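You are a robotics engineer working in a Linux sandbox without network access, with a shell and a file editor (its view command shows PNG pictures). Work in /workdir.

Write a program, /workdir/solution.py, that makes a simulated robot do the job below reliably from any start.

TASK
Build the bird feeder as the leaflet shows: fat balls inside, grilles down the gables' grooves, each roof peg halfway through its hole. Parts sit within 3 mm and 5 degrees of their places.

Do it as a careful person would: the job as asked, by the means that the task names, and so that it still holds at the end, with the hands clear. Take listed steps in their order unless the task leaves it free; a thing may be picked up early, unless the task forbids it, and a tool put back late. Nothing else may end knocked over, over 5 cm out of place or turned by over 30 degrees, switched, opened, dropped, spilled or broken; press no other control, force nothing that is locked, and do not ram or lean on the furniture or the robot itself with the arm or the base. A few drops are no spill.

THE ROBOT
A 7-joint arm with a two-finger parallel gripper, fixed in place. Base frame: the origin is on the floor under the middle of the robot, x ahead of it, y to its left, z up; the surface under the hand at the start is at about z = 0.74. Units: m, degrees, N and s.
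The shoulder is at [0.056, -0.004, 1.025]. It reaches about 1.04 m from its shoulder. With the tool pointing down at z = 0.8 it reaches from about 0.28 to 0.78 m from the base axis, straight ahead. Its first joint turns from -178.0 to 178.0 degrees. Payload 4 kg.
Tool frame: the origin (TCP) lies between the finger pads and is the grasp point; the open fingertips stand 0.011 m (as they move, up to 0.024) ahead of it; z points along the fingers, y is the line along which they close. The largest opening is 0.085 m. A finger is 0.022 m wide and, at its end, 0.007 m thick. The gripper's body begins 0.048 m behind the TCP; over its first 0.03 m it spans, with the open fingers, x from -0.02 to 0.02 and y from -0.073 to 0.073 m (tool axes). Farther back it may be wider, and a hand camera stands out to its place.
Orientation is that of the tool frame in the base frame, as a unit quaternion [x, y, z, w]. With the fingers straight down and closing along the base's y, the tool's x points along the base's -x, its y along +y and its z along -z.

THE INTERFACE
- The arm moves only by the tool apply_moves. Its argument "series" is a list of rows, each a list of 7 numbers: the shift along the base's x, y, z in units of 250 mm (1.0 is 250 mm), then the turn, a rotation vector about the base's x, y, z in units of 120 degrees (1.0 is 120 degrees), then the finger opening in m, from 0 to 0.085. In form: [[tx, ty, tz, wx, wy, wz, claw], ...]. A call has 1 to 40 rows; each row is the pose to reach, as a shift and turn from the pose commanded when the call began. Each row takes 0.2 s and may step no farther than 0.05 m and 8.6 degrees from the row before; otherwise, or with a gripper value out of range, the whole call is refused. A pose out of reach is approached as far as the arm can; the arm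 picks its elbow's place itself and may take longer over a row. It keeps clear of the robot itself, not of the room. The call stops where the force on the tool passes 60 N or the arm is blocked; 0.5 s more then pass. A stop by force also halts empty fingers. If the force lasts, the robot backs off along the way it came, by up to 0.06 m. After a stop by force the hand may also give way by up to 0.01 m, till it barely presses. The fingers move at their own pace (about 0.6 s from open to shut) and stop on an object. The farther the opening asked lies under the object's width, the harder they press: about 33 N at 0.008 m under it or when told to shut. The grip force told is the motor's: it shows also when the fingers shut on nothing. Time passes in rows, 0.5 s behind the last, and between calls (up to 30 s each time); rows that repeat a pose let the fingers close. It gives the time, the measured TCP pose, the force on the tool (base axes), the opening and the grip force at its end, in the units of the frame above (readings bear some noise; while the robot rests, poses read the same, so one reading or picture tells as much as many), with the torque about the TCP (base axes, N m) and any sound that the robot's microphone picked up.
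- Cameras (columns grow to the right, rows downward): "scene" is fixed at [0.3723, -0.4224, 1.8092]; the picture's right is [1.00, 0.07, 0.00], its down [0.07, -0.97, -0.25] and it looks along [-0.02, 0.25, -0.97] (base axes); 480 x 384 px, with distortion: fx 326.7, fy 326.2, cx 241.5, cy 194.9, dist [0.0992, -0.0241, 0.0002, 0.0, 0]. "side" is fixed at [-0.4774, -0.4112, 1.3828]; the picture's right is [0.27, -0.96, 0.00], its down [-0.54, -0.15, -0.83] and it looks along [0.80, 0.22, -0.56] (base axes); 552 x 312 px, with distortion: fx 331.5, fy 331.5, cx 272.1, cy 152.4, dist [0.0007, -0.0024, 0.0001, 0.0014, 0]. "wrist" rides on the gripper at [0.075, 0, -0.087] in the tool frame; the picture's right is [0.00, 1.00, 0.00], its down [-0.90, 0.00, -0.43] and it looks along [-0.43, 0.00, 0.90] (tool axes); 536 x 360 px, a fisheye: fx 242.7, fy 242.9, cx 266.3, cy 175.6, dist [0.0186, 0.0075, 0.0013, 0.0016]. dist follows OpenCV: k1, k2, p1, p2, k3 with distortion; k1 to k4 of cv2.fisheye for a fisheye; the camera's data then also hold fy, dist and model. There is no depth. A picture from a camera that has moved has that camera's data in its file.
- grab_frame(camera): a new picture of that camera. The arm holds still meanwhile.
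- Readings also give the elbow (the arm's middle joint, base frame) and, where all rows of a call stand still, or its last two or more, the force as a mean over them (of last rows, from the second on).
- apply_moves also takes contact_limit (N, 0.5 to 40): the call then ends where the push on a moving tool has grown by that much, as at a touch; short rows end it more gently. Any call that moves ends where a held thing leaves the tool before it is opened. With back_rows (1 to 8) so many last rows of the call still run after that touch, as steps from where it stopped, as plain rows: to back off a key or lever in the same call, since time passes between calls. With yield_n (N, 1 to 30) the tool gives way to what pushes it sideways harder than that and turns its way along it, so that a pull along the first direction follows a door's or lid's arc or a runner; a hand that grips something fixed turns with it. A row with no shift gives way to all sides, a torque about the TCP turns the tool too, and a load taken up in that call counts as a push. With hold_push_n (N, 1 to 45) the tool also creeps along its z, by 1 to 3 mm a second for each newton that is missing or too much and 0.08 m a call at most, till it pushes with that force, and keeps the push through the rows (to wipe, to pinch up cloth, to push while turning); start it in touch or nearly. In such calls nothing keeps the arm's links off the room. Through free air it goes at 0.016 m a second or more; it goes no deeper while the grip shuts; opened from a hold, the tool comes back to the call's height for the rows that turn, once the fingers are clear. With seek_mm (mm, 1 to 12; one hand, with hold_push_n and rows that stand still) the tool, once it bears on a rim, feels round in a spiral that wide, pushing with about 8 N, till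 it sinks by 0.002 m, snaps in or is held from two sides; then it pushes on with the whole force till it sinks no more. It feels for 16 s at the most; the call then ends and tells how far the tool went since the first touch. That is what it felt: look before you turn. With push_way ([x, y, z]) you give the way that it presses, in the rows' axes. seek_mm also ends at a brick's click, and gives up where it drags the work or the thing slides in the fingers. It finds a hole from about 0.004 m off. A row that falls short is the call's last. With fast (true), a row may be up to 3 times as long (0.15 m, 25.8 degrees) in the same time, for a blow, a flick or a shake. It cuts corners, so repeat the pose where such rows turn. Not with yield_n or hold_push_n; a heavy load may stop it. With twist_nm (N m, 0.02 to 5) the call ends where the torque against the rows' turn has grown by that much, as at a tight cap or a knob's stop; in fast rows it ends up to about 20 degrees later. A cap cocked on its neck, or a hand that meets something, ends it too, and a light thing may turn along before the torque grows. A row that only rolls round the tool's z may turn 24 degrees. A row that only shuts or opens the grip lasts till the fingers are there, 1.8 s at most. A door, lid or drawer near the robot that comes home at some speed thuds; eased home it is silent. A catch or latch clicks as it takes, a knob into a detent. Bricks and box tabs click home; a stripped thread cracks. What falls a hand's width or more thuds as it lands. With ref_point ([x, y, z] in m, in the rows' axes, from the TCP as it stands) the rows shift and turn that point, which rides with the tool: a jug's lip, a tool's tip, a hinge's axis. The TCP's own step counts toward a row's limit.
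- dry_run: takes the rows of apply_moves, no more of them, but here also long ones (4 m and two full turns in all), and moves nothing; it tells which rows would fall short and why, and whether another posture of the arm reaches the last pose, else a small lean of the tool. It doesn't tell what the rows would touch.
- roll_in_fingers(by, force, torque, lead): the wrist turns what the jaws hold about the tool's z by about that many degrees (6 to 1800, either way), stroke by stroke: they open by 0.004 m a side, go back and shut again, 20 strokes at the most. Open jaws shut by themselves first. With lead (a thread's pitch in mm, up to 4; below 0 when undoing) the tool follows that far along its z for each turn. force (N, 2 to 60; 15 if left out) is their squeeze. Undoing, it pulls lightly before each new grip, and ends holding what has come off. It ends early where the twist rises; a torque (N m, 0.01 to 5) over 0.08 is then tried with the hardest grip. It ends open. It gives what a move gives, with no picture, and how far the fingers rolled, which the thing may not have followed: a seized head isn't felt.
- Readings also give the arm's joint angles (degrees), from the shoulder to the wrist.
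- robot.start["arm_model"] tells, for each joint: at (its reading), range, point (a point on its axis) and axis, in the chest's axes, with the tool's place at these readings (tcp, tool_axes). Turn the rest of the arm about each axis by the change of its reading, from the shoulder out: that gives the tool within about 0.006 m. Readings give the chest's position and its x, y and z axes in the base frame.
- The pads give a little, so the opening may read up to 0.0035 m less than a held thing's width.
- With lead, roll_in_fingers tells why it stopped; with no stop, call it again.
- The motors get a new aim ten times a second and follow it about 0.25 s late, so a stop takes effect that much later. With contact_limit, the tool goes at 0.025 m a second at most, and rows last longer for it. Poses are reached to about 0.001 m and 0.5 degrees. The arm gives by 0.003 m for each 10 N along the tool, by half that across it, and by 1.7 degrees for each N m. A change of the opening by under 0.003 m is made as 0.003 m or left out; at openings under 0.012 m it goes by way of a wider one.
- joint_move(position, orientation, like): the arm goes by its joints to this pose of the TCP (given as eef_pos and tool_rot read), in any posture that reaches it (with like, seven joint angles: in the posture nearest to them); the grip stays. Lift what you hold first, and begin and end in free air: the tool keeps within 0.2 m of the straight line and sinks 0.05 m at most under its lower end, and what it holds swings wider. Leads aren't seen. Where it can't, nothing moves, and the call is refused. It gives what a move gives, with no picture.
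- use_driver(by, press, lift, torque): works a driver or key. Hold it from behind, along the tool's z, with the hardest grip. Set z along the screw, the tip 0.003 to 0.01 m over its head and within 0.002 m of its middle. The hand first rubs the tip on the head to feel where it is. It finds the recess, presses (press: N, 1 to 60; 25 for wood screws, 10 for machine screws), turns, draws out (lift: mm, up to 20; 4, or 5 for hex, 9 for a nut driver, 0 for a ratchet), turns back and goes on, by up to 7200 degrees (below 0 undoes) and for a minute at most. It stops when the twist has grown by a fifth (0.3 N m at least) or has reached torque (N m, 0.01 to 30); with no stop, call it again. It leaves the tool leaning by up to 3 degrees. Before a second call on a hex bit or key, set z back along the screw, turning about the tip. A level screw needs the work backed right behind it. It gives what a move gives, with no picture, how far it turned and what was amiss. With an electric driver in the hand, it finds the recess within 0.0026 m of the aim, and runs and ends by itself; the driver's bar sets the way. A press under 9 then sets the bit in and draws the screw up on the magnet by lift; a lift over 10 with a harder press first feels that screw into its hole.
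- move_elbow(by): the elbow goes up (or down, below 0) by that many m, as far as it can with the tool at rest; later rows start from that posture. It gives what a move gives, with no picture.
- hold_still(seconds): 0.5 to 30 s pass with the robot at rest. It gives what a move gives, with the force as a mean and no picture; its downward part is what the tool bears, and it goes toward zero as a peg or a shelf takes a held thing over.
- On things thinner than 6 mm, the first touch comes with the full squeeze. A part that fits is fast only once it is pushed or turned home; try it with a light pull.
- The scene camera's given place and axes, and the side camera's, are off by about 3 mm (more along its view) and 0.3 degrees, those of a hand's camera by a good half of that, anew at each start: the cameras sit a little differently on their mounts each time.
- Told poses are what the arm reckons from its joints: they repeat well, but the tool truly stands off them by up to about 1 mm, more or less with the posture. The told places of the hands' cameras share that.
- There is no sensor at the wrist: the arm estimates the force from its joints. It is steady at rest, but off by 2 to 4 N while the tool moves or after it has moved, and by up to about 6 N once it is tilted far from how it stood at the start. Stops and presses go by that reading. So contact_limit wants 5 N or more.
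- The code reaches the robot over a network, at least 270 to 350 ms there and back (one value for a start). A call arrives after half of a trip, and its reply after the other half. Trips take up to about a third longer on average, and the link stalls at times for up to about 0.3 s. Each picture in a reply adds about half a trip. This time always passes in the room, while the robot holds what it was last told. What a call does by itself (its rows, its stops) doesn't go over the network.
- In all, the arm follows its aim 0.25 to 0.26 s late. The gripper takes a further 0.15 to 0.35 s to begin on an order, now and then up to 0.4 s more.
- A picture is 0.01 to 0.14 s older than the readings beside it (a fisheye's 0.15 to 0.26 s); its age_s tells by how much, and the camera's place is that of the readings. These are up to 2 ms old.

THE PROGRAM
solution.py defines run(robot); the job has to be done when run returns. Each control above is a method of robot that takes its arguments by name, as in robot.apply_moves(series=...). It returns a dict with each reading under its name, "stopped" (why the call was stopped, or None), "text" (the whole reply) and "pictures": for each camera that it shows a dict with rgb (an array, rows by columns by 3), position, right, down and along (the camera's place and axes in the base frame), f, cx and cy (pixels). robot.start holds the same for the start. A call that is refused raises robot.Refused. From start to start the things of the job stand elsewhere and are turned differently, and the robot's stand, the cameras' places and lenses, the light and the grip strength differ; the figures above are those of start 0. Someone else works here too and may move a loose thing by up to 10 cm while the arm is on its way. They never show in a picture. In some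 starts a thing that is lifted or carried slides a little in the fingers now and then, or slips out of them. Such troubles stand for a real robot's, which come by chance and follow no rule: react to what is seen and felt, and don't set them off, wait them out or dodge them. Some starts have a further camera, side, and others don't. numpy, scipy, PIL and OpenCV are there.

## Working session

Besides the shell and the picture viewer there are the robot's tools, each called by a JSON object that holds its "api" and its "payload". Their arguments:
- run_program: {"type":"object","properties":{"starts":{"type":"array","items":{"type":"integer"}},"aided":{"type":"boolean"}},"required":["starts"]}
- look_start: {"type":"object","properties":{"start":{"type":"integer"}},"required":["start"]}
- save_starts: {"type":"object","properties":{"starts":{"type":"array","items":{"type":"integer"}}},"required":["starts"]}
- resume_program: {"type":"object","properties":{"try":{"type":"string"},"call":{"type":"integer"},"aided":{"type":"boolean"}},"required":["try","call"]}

Start 0 reads:
clock: 0.0
eef_pos: [0.4894, 0.025, 0.9968]
tool_rot: [-0.003, 1.0, 0.0, 0.002]
ft_force: [0.0, 0.0, 0.0]
ft_torque: [0.0, 0.0, 0.0]
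width: 0.0852
finger_force: 0.0
joint angles: [-41.6, 47.9, -88.6, 91.2, 48.1, 88.0, 131.9]
elbow: [0.2819, -0.213, 1.312]
chest position: [0.0001, 0.0, 1.0247]
chest axes: [[1.0, 0.0, 0.0], [0.0, 1.0, 0.0], [0.0, 0.0, 1.0]]
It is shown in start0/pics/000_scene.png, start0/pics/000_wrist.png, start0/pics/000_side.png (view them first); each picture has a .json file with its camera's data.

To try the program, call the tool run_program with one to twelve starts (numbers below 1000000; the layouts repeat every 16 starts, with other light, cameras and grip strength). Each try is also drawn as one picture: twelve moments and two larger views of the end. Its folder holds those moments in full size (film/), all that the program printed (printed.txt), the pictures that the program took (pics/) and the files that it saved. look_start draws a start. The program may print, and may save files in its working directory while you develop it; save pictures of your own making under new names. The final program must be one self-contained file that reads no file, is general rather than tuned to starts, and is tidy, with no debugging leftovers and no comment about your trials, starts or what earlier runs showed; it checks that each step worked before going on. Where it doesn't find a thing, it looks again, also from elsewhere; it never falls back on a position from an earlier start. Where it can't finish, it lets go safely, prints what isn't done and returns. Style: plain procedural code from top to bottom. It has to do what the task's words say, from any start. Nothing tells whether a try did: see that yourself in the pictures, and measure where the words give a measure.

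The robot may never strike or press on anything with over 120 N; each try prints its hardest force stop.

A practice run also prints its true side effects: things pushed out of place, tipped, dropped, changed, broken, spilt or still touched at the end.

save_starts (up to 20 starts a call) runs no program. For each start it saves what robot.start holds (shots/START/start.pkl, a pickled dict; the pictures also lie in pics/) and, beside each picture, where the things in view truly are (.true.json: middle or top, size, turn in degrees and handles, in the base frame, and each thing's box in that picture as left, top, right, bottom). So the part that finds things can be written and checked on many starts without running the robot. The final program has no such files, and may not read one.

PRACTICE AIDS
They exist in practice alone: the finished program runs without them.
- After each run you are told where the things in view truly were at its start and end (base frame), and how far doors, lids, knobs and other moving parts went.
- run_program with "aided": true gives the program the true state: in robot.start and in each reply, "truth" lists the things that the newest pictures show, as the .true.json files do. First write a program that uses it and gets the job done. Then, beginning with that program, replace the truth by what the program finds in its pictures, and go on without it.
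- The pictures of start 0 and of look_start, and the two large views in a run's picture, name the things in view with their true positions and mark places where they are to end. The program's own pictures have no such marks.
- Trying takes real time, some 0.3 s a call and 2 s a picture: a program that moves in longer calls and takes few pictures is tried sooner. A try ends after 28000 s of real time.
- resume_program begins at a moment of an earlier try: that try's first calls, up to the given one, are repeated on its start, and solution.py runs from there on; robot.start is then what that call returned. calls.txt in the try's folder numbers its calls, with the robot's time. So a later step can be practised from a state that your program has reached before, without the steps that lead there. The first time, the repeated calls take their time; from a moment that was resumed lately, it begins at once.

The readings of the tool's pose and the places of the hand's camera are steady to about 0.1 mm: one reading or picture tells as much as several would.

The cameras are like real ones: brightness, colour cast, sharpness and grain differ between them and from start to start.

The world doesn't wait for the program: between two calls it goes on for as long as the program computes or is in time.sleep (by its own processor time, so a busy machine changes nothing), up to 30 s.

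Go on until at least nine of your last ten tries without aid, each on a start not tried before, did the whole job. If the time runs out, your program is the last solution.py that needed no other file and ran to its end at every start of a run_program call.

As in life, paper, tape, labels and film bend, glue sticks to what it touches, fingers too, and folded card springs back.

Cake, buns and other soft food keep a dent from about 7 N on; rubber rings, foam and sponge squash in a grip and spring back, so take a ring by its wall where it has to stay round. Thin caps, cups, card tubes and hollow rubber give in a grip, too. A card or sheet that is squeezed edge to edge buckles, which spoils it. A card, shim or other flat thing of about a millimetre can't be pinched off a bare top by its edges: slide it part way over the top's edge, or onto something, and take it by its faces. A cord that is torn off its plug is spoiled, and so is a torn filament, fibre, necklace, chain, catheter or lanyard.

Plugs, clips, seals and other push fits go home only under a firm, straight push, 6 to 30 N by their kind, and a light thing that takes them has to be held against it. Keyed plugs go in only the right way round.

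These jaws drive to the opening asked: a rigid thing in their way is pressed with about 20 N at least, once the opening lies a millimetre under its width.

```bash
cd /workdir; ls -laR . | head -50; for f in start0/pics/*.json; do echo $f; cat $f; echo; done; nproc; free -g; python3 -c "import cv2, scipy, numpy, sys; print(cv2.__version__, scipy.__version__, numpy.__version__, sys.version)"
```

```text
.:
total 16
drwxr-xr-x  4 agent agent 4096 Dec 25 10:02 .
drwxr-xr-x 22 root  root  4096 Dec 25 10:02 ..
drwxr-xr-x  2 agent agent 4096 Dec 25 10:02 pics
drwxr-xr-x  3 agent agent 4096 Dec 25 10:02 start0

./pics:
total 8
drwxr-xr-x 2 agent agent 4096 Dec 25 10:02 .
drwxr-xr-x 4 agent agent 4096 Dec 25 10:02 ..

./start0:
total 12
drwxr-xr-x 3 agent agent 4096 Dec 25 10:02 .
drwxr-xr-x 4 agent agent 4096 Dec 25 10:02 ..
drwxr-xr-x 2 agent agent 4096 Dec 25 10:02 pics

./start0/pics:
total 900
drwxr-xr-x 2 agent agent   4096 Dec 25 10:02 .
drwxr-xr-x 3 agent agent   4096 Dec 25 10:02 ..
-rw-r--r-- 1 agent agent    270 Jan  1  1970 000_scene.json
-rw-r--r-- 1 agent agent 328701 Jan  1  1970 000_scene.png
-rw-r--r-- 1 agent agent    277 Jan  1  1970 000_side.json
-rw-r--r-- 1 agent agent 294563 Jan  1  1970 000_side.png
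-rw-r--r-- 1 agent agent    269 Jan  1  1970 000_wrist.json
-rw-r--r-- 1 agent agent 273345 Jan  1  1970 000_wrist.png
start0/pics/000_scene.json
{"position": [0.3723, -0.4224, 1.8092], "right": [0.9974, 0.072, 0.0], "down": [0.0698, -0.9665, -0.247], "along": [-0.0178, 0.2463, -0.969], "f": 326.7, "cx": 241.5, "cy": 194.9, "fy": 326.2, "dist": [0.0992, -0.0241, 0.0002, 0.0, 0], "model": "radial", "age_s": 0.093}
start0/pics/000_side.json
{"position": [-0.4774, -0.4112, 1.3828], "right": [0.2663, -0.9639, 0.0], "down": [-0.5388, -0.1489, -0.8292], "along": [0.7992, 0.2208, -0.559], "f": 331.5, "cx": 272.1, "cy": 152.4, "fy": 331.5, "dist": [0.0007, -0.0024, 0.0001, 0.0014, 0], "model": "radial", "age_s": 0.093}
start0/pics/000_wrist.json
{"position": [0.4133, 0.0244, 1.0839], "right": [-0.0068, 1.0, 0.0012], "down": [0.9001, 0.0056, 0.4356], "along": [0.4356, 0.004, -0.9002], "f": 242.7, "cx": 266.3, "cy": 175.6, "fy": 242.9, "dist": [0.0186, 0.0075, 0.0013, 0.0016], "model": "fisheye", "age_s": 0.188}
2
               total        used        free      shared  buff/cache   available
Mem:               3           0           3           0           0           3
Swap:              0           0           0
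4.12.0 1.16.1 2.3.5 3.13.15 (main, Aug  5 2026, 12:25:43) [GCC 15.3.0]
```

View /workdir/start0/pics/000_scene.png

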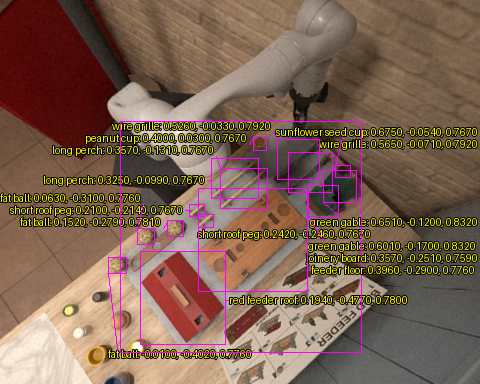

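View /workdir/start0/pics/000_wrist.png

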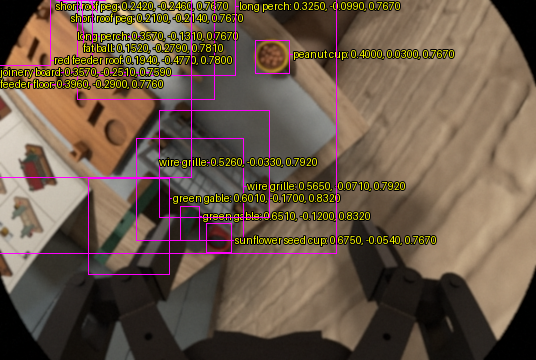

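View /workdir/start0/pics/000_side.png

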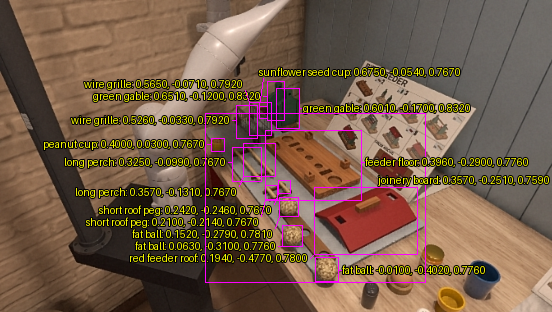

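{"api": "save_starts", "payload": {"starts": [0,1,2,3,4,5,6,7,8,9,10,11,12,13,14,15]}}

```text
shots/0: start.pkl, pics/000_scene.true.json, pics/000_wrist.true.json, pics/000_side.true.json
shots/1: start.pkl, pics/000_scene.true.json, pics/000_wrist.true.json, pics/000_side.true.json
shots/2: start.pkl, pics/000_scene.true.json, pics/000_wrist.true.json, pics/000_side.true.json
shots/3: start.pkl, pics/000_scene.true.json, pics/000_wrist.true.json, pics/000_side.true.json
shots/4: start.pkl, pics/000_scene.true.json, pics/000_wrist.true.json, pics/000_side.true.json
shots/5: start.pkl, pics/000_scene.true.json, pics/000_wrist.true.json, pics/000_side.true.json
shots/6: start.pkl, pics/000_scene.true.json, pics/000_wrist.true.json, pics/000_side.true.json
shots/7: start.pkl, pics/000_scene.true.json, pics/000_wrist.true.json, pics/000_side.true.json
shots/8: start.pkl, pics/000_scene.true.json, pics/000_wrist.true.json, pics/000_side.true.json
shots/9: start.pkl, pics/000_scene.true.json, pics/000_wrist.true.json, pics/000_side.true.json
shots/10: start.pkl, pics/000_scene.true.json, pics/000_wrist.true.json, pics/000_side.true.json
shots/11: start.pkl, pics/000_scene.true.json, pics/000_wrist.true.json, pics/000_side.true.json
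shots/12: start.pkl, pics/000_scene.true.json, pics/000_wrist.true.json, pics/000_side.true.json
shots/13: start.pkl, pics/000_scene.true.json, pics/000_wrist.true.json, pics/000_side.true.json
shots/14: start.pkl, pics/000_scene.true.json, pics/000_wrist.true.json, pics/000_side.true.json
shots/15: start.pkl, pics/000_scene.true.json, pics/000_wrist.true.json, pics/000_side.true.json
```

```bash
cd /workdir; ls -R shots/0; cat shots/0/pics/000_scene.true.json; echo; python3 -c "
import pickle
s=pickle.load(open('shots/0/start.pkl','rb'))
for k,v in s.items():
    if k=='pictures':
        for c,p in v.items(): print(c,{a:(b if a!='rgb' else b.shape) for a,b in p.items()})
    else: print(k,v)
"; pip list 2>/dev/null
```

```text
shots/0:
pics
start.pkl

shots/0/pics:
000_scene.json
000_scene.png
000_scene.true.json
000_side.json
000_side.png
000_side.true.json
000_wrist.json
000_wrist.png
000_wrist.true.json
{"time_s": 0.0, "things": [{"name": "green gable", "centre": [0.651, -0.12, 0.832], "size": [0.016, 0.09, 0.159], "yaw": -135.0, "tilt": 0, "foot_top_z": [0.753, 0.912], "box": [323, 170, 356, 202]}, {"name": "wire grille", "centre": [0.565, -0.071, 0.792], "size": [0.168, 0.004, 0.08], "yaw": -135.0, "tilt": 0, "foot_top_z": [0.752, 0.832], "box": [288, 152, 332, 192]}, {"name": "short roof peg", "centre": [0.242, -0.246, 0.767], "size": [0.056, 0.01, 0.01], "yaw": -135.0, "tilt": 0, "foot_top_z": [0.762, 0.772], "box": [198, 214, 213, 227]}, {"name": "long perch", "centre": [0.357, -0.131, 0.767], "size": [0.2, 0.01, 0.01], "yaw": -135.0, "tilt": 0, "foot_top_z": [0.762, 0.772], "box": [220, 168, 267, 208]}, {"name": "sunflower seed cup", "centre": [0.675, -0.054, 0.767], "size": [0.04, 0.04, 0.03], "yaw": -81.0, "tilt": 0, "foot_top_z": [0.752, 0.782], "box": [335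, 165, 350, 177]}, {"name": "green gable", "centre": [0.601, -0.17, 0.832], "size": [0.016, 0.09, 0.159], "yaw": 45.0, "tilt": 0, "foot_top_z": [0.753, 0.912], "box": [308, 185, 338, 216]}, {"name": "wire grille", "centre": [0.526, -0.033, 0.792], "size": [0.168, 0.004, 0.08], "yaw": -135.0, "tilt": 0, "foot_top_z": [0.752, 0.832], "box": [277, 139, 319, 179]}, {"name": "short roof peg", "centre": [0.21, -0.214, 0.767], "size": [0.056, 0.01, 0.01], "yaw": -135.0, "tilt": 0, "foot_top_z": [0.762, 0.772], "box": [189, 204, 204, 216]}, {"name": "long perch", "centre": [0.325, -0.099, 0.767], "size": [0.2, 0.01, 0.01], "yaw": -135.0, "tilt": 0, "foot_top_z": [0.762, 0.772], "box": [211, 158, 258, 198]}, {"name": "peanut cup", "centre": [0.4, 0.03, 0.767], "size": [0.04, 0.04, 0.03], "yaw": 1.0, "tilt": 0, "foot_top_z": [0.752, 0.782], "box": [253, 136, 266, 150]}, {"name": "fat ball", "centre": [0.152, -0.279, 0.781], "size": [0.049, 0.049, 0.049], "yaw": -135.0, "tilt": 0, "foot_top_z": [0.756, 0.805], "box": [167, 220, 183, 236]}, {"name": "fat ball", "centre": [0.063, -0.31, 0.776], "size": [0.049, 0.049, 0.049], "yaw": 135.0, "tilt": 0, "foot_top_z": [0.752, 0.801], "box": [137, 228, 154, 244]}, {"name": "fat ball", "centre": [-0.01, -0.402, 0.776], "size": [0.049, 0.049, 0.049], "yaw": 77.0, "tilt": 0, "foot_top_z": [0.752, 0.801], "box": [108, 257, 126, 273]}, {"name": "red feeder roof", "centre": [0.194, -0.477, 0.78], "size": [0.224, 0.144, 0.056], "yaw": -45.0, "tilt": 0, "foot_top_z": [0.752, 0.808], "box": [140, 251, 225, 344]}, {"name": "joinery board", "centre": [0.357, -0.251, 0.759], "size": [0.74, 0.339, 0.038], "yaw": -135.0, "tilt": 0, "foot_top_z": [0.74, 0.778], "box": [120, 121, 361, 352]}, {"name": "feeder floor", "centre": [0.396, -0.29, 0.776], "size":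 [0.32, 0.16, 0.048], "yaw": -135.0, "tilt": 0, "foot_top_z": [0.752, 0.8], "box": [198, 188, 307, 291]}]}
stopped None
text clock: 0.0
eef_pos: [0.4894, 0.025, 0.9968]
tool_rot: [-0.003, 1.0, 0.0, 0.002]
ft_force: [0.0, 0.0, 0.0]
ft_torque: [0.0, 0.0, 0.0]
width: 0.0852
finger_force: 0.0
joint angles: [-41.6, 47.9, -88.6, 91.2, 48.1, 88.0, 131.9]
elbow: [0.2819, -0.213, 1.312]
chest position: [0.0001, 0.0, 1.0247]
chest axes: [[1.0, 0.0, 0.0], [0.0, 1.0, 0.0], [0.0, 0.0, 1.0]]
clock 0.0
eef_pos [0.4894, 0.025, 0.9968]
tool_rot [-0.003, 1.0, 0.0, 0.002]
ft_force [0.0, 0.0, 0.0]
ft_torque [0.0, 0.0, 0.0]
width 0.0852
finger_force 0.0
joint angles [-41.6, 47.9, -88.6, 91.2, 48.1, 88.0, 131.9]
elbow [0.2819, -0.213, 1.312]
chest position [0.0001, 0.0, 1.0247]
chest axes [[1.0, 0.0, 0.0], [0.0, 1.0, 0.0], [0.0, 0.0, 1.0]]
scene {'position': array([ 0.3723, -0.4224,  1.8092]), 'right': array([0.9974, 0.072 , 0.    ]), 'down': array([ 0.0698, -0.9665, -0.247 ]), 'along': array([-0.0178,  0.2463, -0.969 ]), 'f': 326.7, 'cx': 241.5, 'cy': 194.9, 'fy': 326.2, 'dist': array([ 0.0992, -0.0241,  0.0002,  0.    ,  0.    ]), 'model': 'radial', 'age_s': 0.093, 'rgb': (384, 480, 3)}
wrist {'position': array([0.4133, 0.0244, 1.0839]), 'right': array([-0.0068,  1.    ,  0.0012]), 'down': array([0.9001, 0.0056, 0.4356]), 'along': array([ 0.4356,  0.004 , -0.9002]), 'f': 242.7, 'cx': 266.3, 'cy': 175.6, 'fy': 242.9, 'dist': array([0.0186, 0.0075, 0.0013, 0.0016]), 'model': 'fisheye', 'age_s': 0.188, 'rgb': (360, 536, 3)}
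side {'position': array([-0.4774, -0.4112,  1.3828]), 'right': array([ 0.2663, -0.9639,  0.    ]), 'down': array([-0.5388, -0.1489, -0.8292]), 'along': array([ 0.7992,  0.2208, -0.559 ]), 'f': 331.5, 'cx': 272.1, 'cy': 152.4, 'fy': 331.5, 'dist': array([ 0.0007, -0.0024,  0.0001,  0.0014,  0.    ]), 'model': 'radial', 'age_s': 0.093, 'rgb': (312, 552, 3)}
arm_model {'at': [-41.61, 47.87, -88.62, 91.2, 48.1, 88.01, 131.93], 'range': [[-175.0, 175.0], [-126.0, 126.0], [-175.0, 175.0], [2.0, 145.0], [-175.0, 175.0], [-117.0, 117.0], [-175.0, 175.0]], 'point': [[0.06, 0.0, -0.1284], [0.0564, -0.004, 0.0], [0.1689, -0.1124, 0.1411], [0.2824, -0.213, 0.287], [0.4178, -0.0544, 0.285], [0.488, 0.0248, 0.2817], [0.4886, 0.0249, 0.1142]], 'axis': [[0.0, 0.0, 1.0], [0.664, 0.7477, 0.0], [-0.5546, 0.4925, -0.6708], [-0.4854, 0.4632, 0.7415], [-0.6641, -0.747, 0.0319], [-0.7474, 0.6644, -0.0037], [-0.0047, 0.0003, 1.0]], 'slides': [False, False, False, False, False, False, False], 'tcp': [0.4893, 0.0249, -0.0278], 'tool_axes': [[-1.0, -0.0053, -0.0047], [-0.0053, 1.0, -0.0003], [0.0047, -0.0003, -1.0]]}
```

{"api": "look_start", "payload": {"start": 1}}

```text
clock: 0.0
eef_pos: [0.1812, -0.4225, 1.0466]
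tool_rot: [0.0, 1.0, 0.0, 0.0]
ft_force: [0.0, 0.0, 0.0]
ft_torque: [0.0, 0.0, 0.0]
width: 0.0851
finger_force: 0.0
joint angles: [-73.7, 18.4, 0.6, 84.1, -0.2, 77.5, -105.7]
elbow: [0.092, -0.129, 1.4239]
chest position: [-0.0, 0.0, 1.0248]
chest axes: [[1.0, 0.0, 0.0], [0.0, 1.0, 0.0], [0.0, 0.0, 1.0]]
pictures: runs/002_start1/pics/000_scene.png, runs/002_start1/pics/000_wrist.png, runs/002_start1/pics/000_side.png
```

```bash
cd /workdir; mkdir -p v; python3 -c "
import pickle,cv2,numpy as np
for cam in ['scene','side','wrist']:
    ims=[]
    for i in range(16):
        s=pickle.load(open(f'shots/{i}/start.pkl','rb'))
        p=s['pictures'].get(cam)
        print(cam,i,None if p is None else (p['rgb'].shape,p['position'],p['f']), s['eef_pos'])
        im=np.zeros((384,552,3),np.uint8)
        if p is not None:
            r=p['rgb'][:384,:552]; im[:r.shape[0],:r.shape[1]]=r[...,::-1]
        cv2.putText(im,str(i),(5,20),0,0.7,(0,255,255),2)
        ims.append(im)
    cv2.imwrite(f'v/all_{cam}.png',np.vstack([np.hstack(ims[k*4:k*4+4]) for k in range(4)]))
s=pickle.load(open('shots/0/start.pkl','rb'))
for c,p in s['pictures'].items(): cv2.imwrite(f'v/s0_{c}.png',cv2.resize(p['rgb'][...,::-1],None,fx=3,fy=3,interpolation=cv2.INTER_CUBIC))
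"
```

```text
scene 0 ((384, 480, 3), array([ 0.3723, -0.4224,  1.8092]), 326.7) [0.4894, 0.025, 0.9968]
scene 1 ((384, 480, 3), array([0.2831, 0.1783, 1.7587]), 332.6) [0.1812, -0.4225, 1.0466]
scene 2 ((384, 480, 3), array([ 6.5600e-01, -9.0000e-04,  2.1587e+00]), 456.9) [0.4281, 0.2043, 1.0581]
scene 3 ((384, 480, 3), array([0.3777, 0.1332, 1.8005]), 307.8) [0.3936, -0.3435, 1.0337]
scene 4 ((384, 480, 3), array([ 0.5138, -0.2642,  1.8398]), 439.4) [0.4598, -0.0177, 1.1008]
scene 5 ((384, 480, 3), array([0.2749, 0.3733, 1.803 ]), 400.6) [0.4528, -0.0796, 1.0623]
scene 6 ((384, 480, 3), array([ 0.1197, -0.4853,  1.8062]), 322.5) [0.4499, 0.0954, 1.0543]
scene 7 ((384, 480, 3), array([0.3342, 0.0772, 1.7533]), 395.6) [0.2205, -0.4034, 1.0757]
scene 8 ((384, 480, 3), array([ 0.218 , -0.0446,  1.8176]), 441.2) [0.3907, 0.2426, 1.1043]
scene 9 ((384, 480, 3), array([0.3885, 0.2809, 2.1752]), 508.0) [0.5223, -0.1476, 1.0206]
scene 10 ((384, 480, 3), array([0.1269, 0.3009, 1.7761]), 372.4) [0.5184, -0.1402, 1.0251]
scene 11 ((384, 480, 3), array([0.0905, 0.355 , 1.7628]), 394.6) [0.4255, 0.1742, 1.0875]
scene 12 ((384, 480, 3), array([ 0.4243, -0.2917,  1.8448]), 358.3) [0.4914, 0.0289, 1.0185]
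scene 13 ((384, 480, 3), array([0.3731, 0.0209, 1.7993]), 378.2) [0.3052, -0.4095, 0.996]
scene 14 ((384, 480, 3), array([0.2249, 0.0686, 1.8113]), 425.7) [0.2362, -0.3946, 1.0339]
scene 15 ((384, 480, 3), array([ 0.495 , -0.3143,  1.8099]), 388.0) [0.4508, 0.0912, 1.0724]
side 0 ((312, 552, 3), array([-0.4774, -0.4112,  1.3828]), 331.5) [0.4894, 0.025, 0.9968]
side 1 ((312, 552, 3), array([-0.3624, -0.5074,  1.4766]), 308.9) [0.1812, -0.4225, 1.0466]
side 2 ((312, 552, 3), array([ 0.1468, -0.51  ,  1.5725]), 289.3) [0.4281, 0.2043, 1.0581]
side 3 ((312, 552, 3), array([-0.3259, -0.3226,  1.4707]), 303.3) [0.3936, -0.3435, 1.0337]
side 4 ((312, 552, 3), array([-0.315 , -0.4411,  1.4178]), 322.4) [0.4598, -0.0177, 1.1008]
side 5 ((312, 552, 3), array([-0.2776, -0.8334,  2.2292]), 424.4) [0.4528, -0.0796, 1.0623]
side 6 ((312, 552, 3), array([-0.5841, -0.6247,  1.7512]), 388.5) [0.4499, 0.0954, 1.0543]
side 7 ((312, 552, 3), array([-0.3812, -0.3506,  1.5582]), 300.4) [0.2205, -0.4034, 1.0757]
side 8 ((312, 552, 3), array([-0.2358, -0.3831,  1.4795]), 327.4) [0.3907, 0.2426, 1.1043]
side 9 ((312, 552, 3), array([ 0.1521, -0.5047,  1.6285]), 297.4) [0.5223, -0.1476, 1.0206]
side 10 ((312, 552, 3), array([ 0.1903, -0.6494,  1.5288]), 271.3) [0.5184, -0.1402, 1.0251]
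side 11 ((312, 552, 3), array([ 0.1146, -0.4611,  1.5917]), 285.8) [0.4255, 0.1742, 1.0875]
side 12 ((312, 552, 3), array([-0.6142, -0.5167,  2.2829]), 424.4) [0.4914, 0.0289, 1.0185]
side 13 ((312, 552, 3), array([-0.2556, -0.5383,  1.4702]), 297.3) [0.3052, -0.4095, 0.996]
side 14 ((312, 552, 3), array([-0.3375, -0.4811,  1.367 ]), 362.6) [0.2362, -0.3946, 1.0339]
side 15 ((312, 552, 3), array([-0.5288, -0.2881,  1.8094]), 418.9) [0.4508, 0.0912, 1.0724]
wrist 0 ((360, 536, 3), array([0.4133, 0.0244, 1.0839]), 242.7) [0.4894, 0.025, 0.9968]
wrist 1 ((360, 536, 3), array([ 0.1067, -0.4229,  1.1341]), 242.7) [0.1812, -0.4225, 1.0466]
wrist 2 ((360, 536, 3), array([0.3533, 0.2047, 1.1455]), 242.7) [0.4281, 0.2043, 1.0581]
wrist 3 ((360, 536, 3), array([ 0.3184, -0.344 ,  1.1211]), 242.7) [0.3936, -0.3435, 1.0337]
wrist 4 ((360, 536, 3), array([ 0.3851, -0.0182,  1.1881]), 242.7) [0.4598, -0.0177, 1.1008]
wrist 5 ((360, 536, 3), array([ 0.3775, -0.0799,  1.1497]), 242.7) [0.4528, -0.0796, 1.0623]
wrist 6 ((360, 536, 3), array([0.3751, 0.0955, 1.1418]), 242.7) [0.4499, 0.0954, 1.0543]
wrist 7 ((360, 536, 3), array([ 0.1458, -0.4035,  1.163 ]), 242.7) [0.2205, -0.4034, 1.0757]
wrist 8 ((360, 536, 3), array([0.3159, 0.2427, 1.1916]), 242.7) [0.3907, 0.2426, 1.1043]
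wrist 9 ((360, 536, 3), array([ 0.448 , -0.1479,  1.1084]), 242.7) [0.5223, -0.1476, 1.0206]
wrist 10 ((360, 536, 3), array([ 0.4438, -0.1403,  1.1124]), 242.7) [0.5184, -0.1402, 1.0251]
wrist 11 ((360, 536, 3), array([0.3499, 0.1737, 1.1747]), 242.7) [0.4255, 0.1742, 1.0875]
wrist 12 ((360, 536, 3), array([0.4161, 0.029 , 1.106 ]), 242.7) [0.4914, 0.0289, 1.0185]
wrist 13 ((360, 536, 3), array([ 0.2302, -0.4094,  1.0834]), 242.7) [0.3052, -0.4095, 0.996]
wrist 14 ((360, 536, 3), array([ 0.1609, -0.3949,  1.1211]), 242.7) [0.2362, -0.3946, 1.0339]
wrist 15 ((360, 536, 3), array([0.3761, 0.0911, 1.1598]), 242.7) [0.4508, 0.0912, 1.0724]
```

View /workdir/v/all_scene.png

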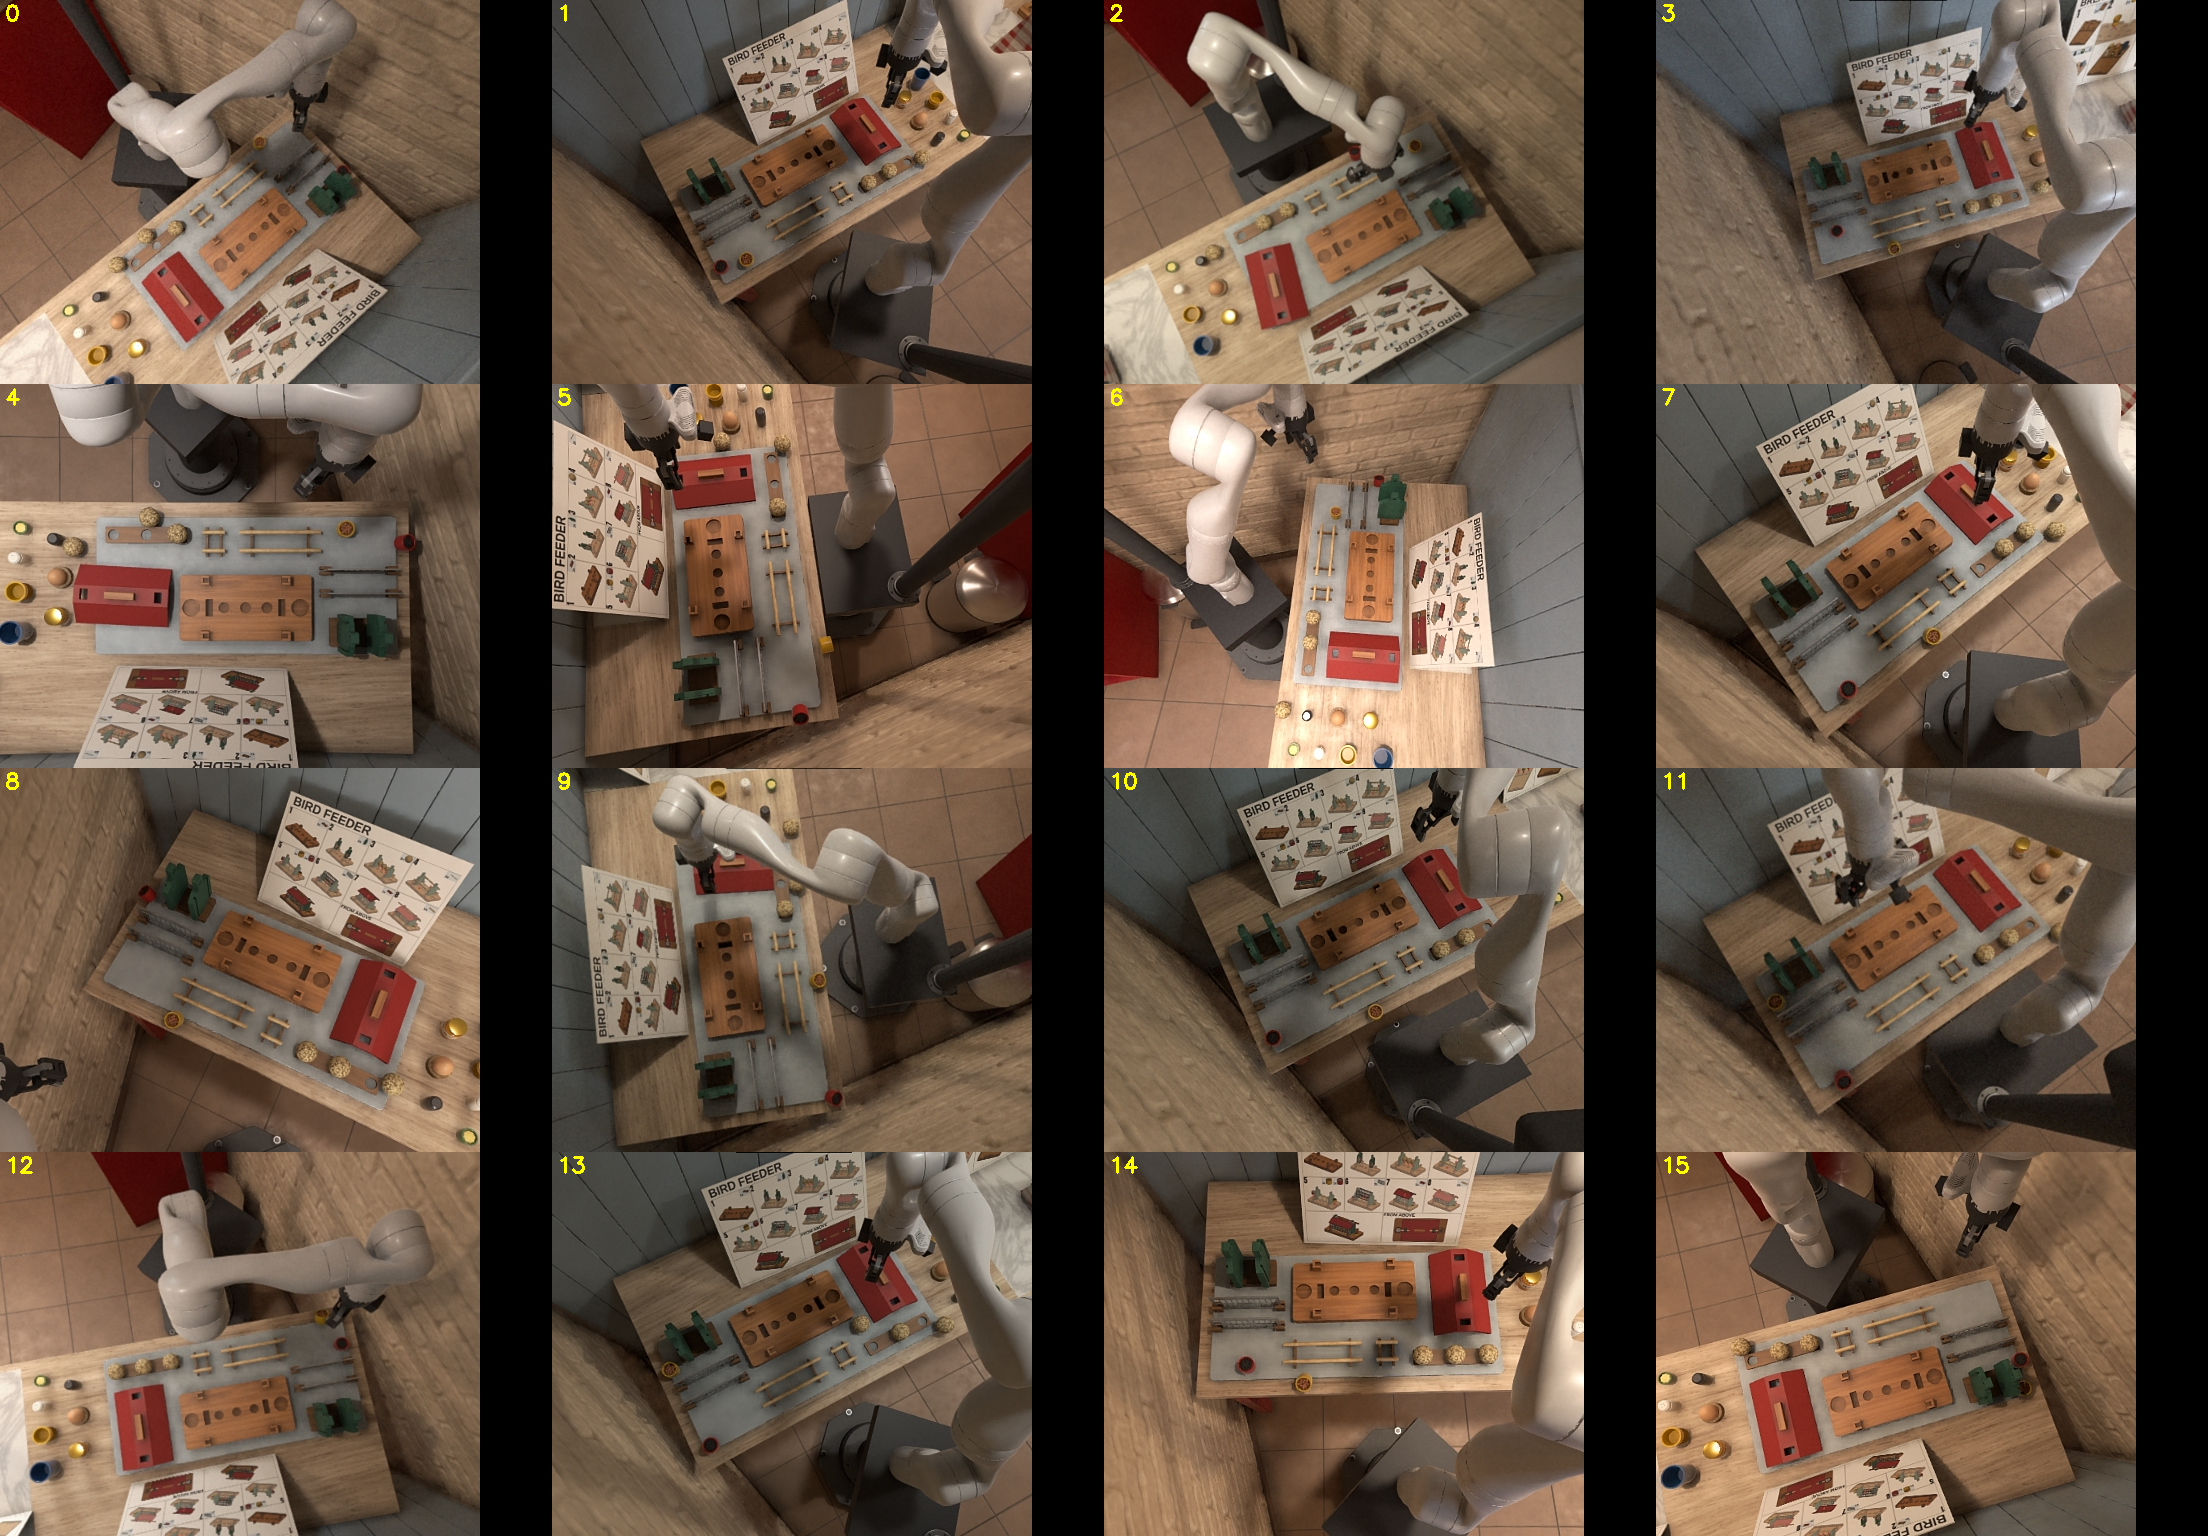

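View /workdir/v/s0_side.png

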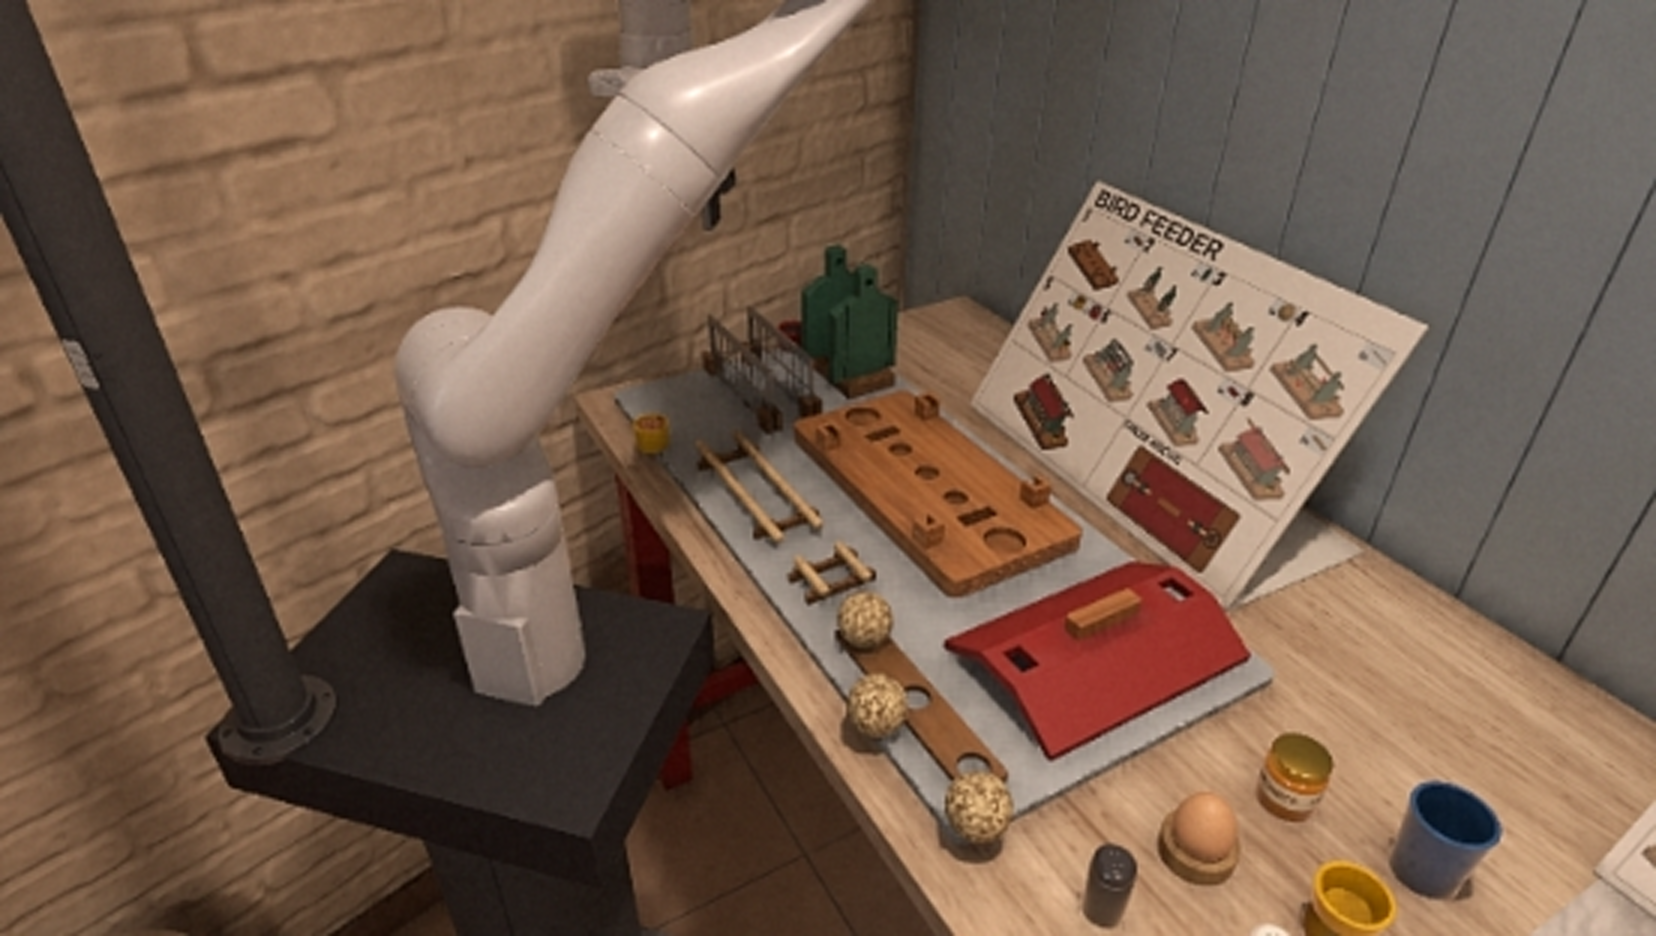

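View /workdir/v/s0_scene.png

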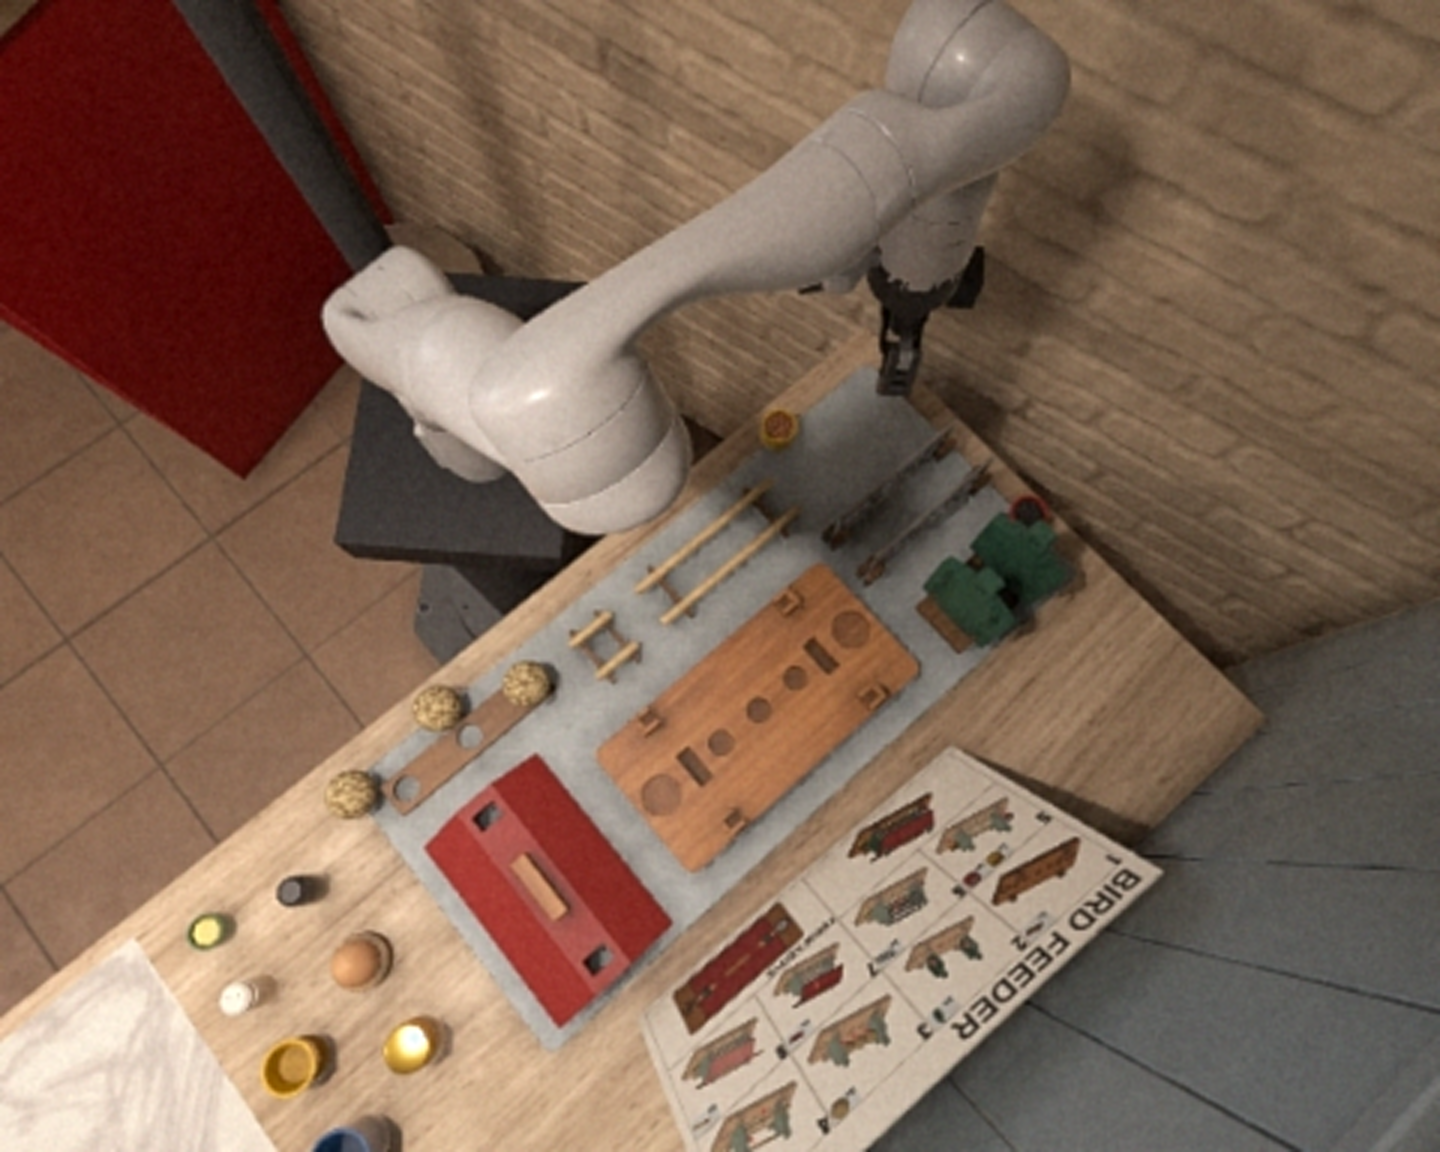

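```bash
cd /workdir; cat > tr.py <<'E'
import json,numpy as np,glob,pickle,sys
def truth(i):
    out={}
    for c in ['scene','side','wrist']:
        try: T=json.load(open(f'shots/{i}/pics/000_{c}.true.json'))['things']
        except FileNotFoundError: continue
        for t in T: out[(t['name'],tuple(t['centre']))]=t
    return list(out.values())
if __name__=='__main__':
  for i in map(int,sys.argv[1:]):
    T=truth(i)
    f=[t for t in T if t['name']=='feeder floor'][0]
    a=np.radians(f['yaw']);R=np.array([[np.cos(a),np.sin(a)],[-np.sin(a),np.cos(a)]])
    s=pickle.load(open(f'shots/{i}/start.pkl','rb'))
    L=lambda p:(R@(np.array(p[:2])-f['centre'][:2])*1000).round().astype(int).tolist()
    print(i,'floor',f['centre'],f['yaw'],'base',L([0,0]),'tcp',L(s['eef_pos']),s['joint angles'])
    print('   ',' | '.join(f"{t['name'].split()[-1] if 'cup' not in t['name'] else t['name'][:3]} {L(t['centre'])} {t['centre'][2]} {(t['yaw']-f['yaw']+180)%360-180:.0f}" for t in sorted(T,key=lambda t:(t['name'],L(t['centre']))) if t is not f))
E
python3 tr.py $(seq 0 15)
```

```text
0 floor [0.396, -0.29, 0.776] -135.0 base [75, -485] tcp [-289, -157] [-41.6, 47.9, -88.6, 91.2, 48.1, 88.0, 131.9]
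    ball [165, -180] 0.781 0 | ball [250, -221] 0.776 -90 | ball [366, -208] 0.776 -148 | gable [-301, 60] 0.832 0 | gable [-230, 60] 0.832 -180 | board [0, -55] 0.759 0 | perch [-85, -185] 0.767 0 | perch [-85, -140] 0.767 0 | pea [-229, -223] 0.767 136 | roof [275, -11] 0.78 90 | peg [78, -185] 0.767 0 | peg [78, -140] 0.767 0 | sun [-364, 30] 0.767 54 | grille [-274, -90] 0.792 0 | grille [-274, -35] 0.792 0Traceback (most recent call last):
  File "/workdir/tr.py", line 12, in <module>
    f=[t for t in T if t['name']=='feeder floor'][0]
      ~~~~~~~~~~~~~~~~~~~~~~~~~~~~~~~~~~~~~~~~~~~^^^
IndexError: list index out of range
```

```bash
cd /workdir; for i in $(seq 0 15); do python3 -c "
from tr import *
print($i,sorted(set((t['name'],tuple(t['size'])) for t in truth($i))))"; done | head -8
```

```text
0 [('fat ball', (0.049, 0.049, 0.049)), ('feeder floor', (0.32, 0.16, 0.048)), ('green gable', (0.016, 0.09, 0.159)), ('joinery board', (0.74, 0.339, 0.038)), ('long perch', (0.2, 0.01, 0.01)), ('peanut cup', (0.04, 0.04, 0.03)), ('red feeder roof', (0.224, 0.144, 0.056)), ('short roof peg', (0.056, 0.01, 0.01)), ('sunflower seed cup', (0.04, 0.04, 0.03)), ('wire grille', (0.168, 0.004, 0.08))]
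1 [('boiled egg', (0.042, 0.042, 0.054)), ('fat ball', (0.049, 0.049, 0.049)), ('green gable', (0.016, 0.09, 0.159)), ('long perch', (0.2, 0.01, 0.01)), ('peanut cup', (0.04, 0.04, 0.03)), ('red feeder roof', (0.224, 0.144, 0.056)), ('short roof peg', (0.056, 0.01, 0.01)), ('small honey pot', (0.044, 0.044, 0.052)), ('sunflower seed cup', (0.04, 0.04, 0.03)), ('wire grille', (0.168, 0.004, 0.08))]
2 [('fat ball', (0.049, 0.049, 0.049)), ('feeder floor', (0.32, 0.16, 0.048)), ('green gable', (0.016, 0.09, 0.159)), ('joinery board', (0.74, 0.339, 0.038)), ('long perch', (0.2, 0.01, 0.01)), ('peanut cup', (0.04, 0.04, 0.03)), ('red feeder roof', (0.224, 0.144, 0.056)), ('short roof peg', (0.056, 0.01, 0.01)), ('sunflower seed cup', (0.04, 0.04, 0.03)), ('wire grille', (0.168, 0.004, 0.08))]
3 [('bird feeder leaflet', (0.42, 0.193, 0.265)), ('fat ball', (0.049, 0.049, 0.049)), ('feeder floor', (0.32, 0.16, 0.048)), ('green gable', (0.016, 0.09, 0.159)), ('long perch', (0.2, 0.01, 0.01)), ('peanut cup', (0.04, 0.04, 0.03)), ('red feeder roof', (0.224, 0.144, 0.056)), ('short roof peg', (0.056, 0.01, 0.01)), ('sunflower seed cup', (0.04, 0.04, 0.03)), ('wire grille', (0.168, 0.004, 0.08))]
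4 [('fat ball', (0.049, 0.049, 0.049)), ('feeder floor', (0.32, 0.16, 0.048)), ('green gable', (0.016, 0.09, 0.159)), ('joinery board', (0.74, 0.339, 0.038)), ('long perch', (0.2, 0.01, 0.01)), ('peanut cup', (0.04, 0.04, 0.03)), ('red feeder roof', (0.224, 0.144, 0.056)), ('short roof peg', (0.056, 0.01, 0.01)), ('sunflower seed cup', (0.04, 0.04, 0.03)), ('wire grille', (0.168, 0.004, 0.08))]
5 [('bird feeder leaflet', (0.42, 0.193, 0.265)), ('fat ball', (0.049, 0.049, 0.049)), ('feeder floor', (0.32, 0.16, 0.048)), ('green gable', (0.016, 0.09, 0.159)), ('long perch', (0.2, 0.01, 0.01)), ('peanut cup', (0.04, 0.04, 0.03)), ('red feeder roof', (0.224, 0.144, 0.056)), ('short roof peg', (0.056, 0.01, 0.01)), ('sunflower seed cup', (0.04, 0.04, 0.03)), ('wire grille', (0.168, 0.004, 0.08))]
6 [('fat ball', (0.049, 0.049, 0.049)), ('green gable', (0.016, 0.09, 0.159)), ('joinery board', (0.74, 0.339, 0.038)), ('long perch', (0.2, 0.01, 0.01)), ('peanut cup', (0.04, 0.04, 0.03)), ('red feeder roof', (0.224, 0.144, 0.056)), ('short roof peg', (0.056, 0.01, 0.01)), ('sunflower seed cup', (0.04, 0.04, 0.03)), ('wire grille', (0.168, 0.004, 0.08))]
7 [('fat ball', (0.049, 0.049, 0.049)), ('feeder floor', (0.32, 0.16, 0.048)), ('green gable', (0.016, 0.09, 0.159)), ('joinery board', (0.74, 0.339, 0.038)), ('long perch', (0.2, 0.01, 0.01)), ('peanut cup', (0.04, 0.04, 0.03)), ('red feeder roof', (0.224, 0.144, 0.056)), ('short roof peg', (0.056, 0.01, 0.01)), ('sunflower seed cup', (0.04, 0.04, 0.03)), ('wire grille', (0.168, 0.004, 0.08))]Exception ignored on flushing sys.stdout:
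BrokenPipeError: [Errno 32] Broken pipe
Exception ignored on flushing sys.stdout:
BrokenPipeError: [Errno 32] Broken pipe
Exception ignored on flushing sys.stdout:
BrokenPipeError: [Errno 32] Broken pipe
Exception ignored on flushing sys.stdout:
BrokenPipeError: [Errno 32] Broken pipe
Exception ignored on flushing sys.stdout:
BrokenPipeError: [Errno 32] Broken pipe
Exception ignored on flushing sys.stdout:
BrokenPipeError: [Errno 32] Broken pipe
Exception ignored on flushing sys.stdout:
BrokenPipeError: [Errno 32] Broken pipe
Exception ignored on flushing sys.stdout:
BrokenPipeError: [Errno 32] Broken pipe
```

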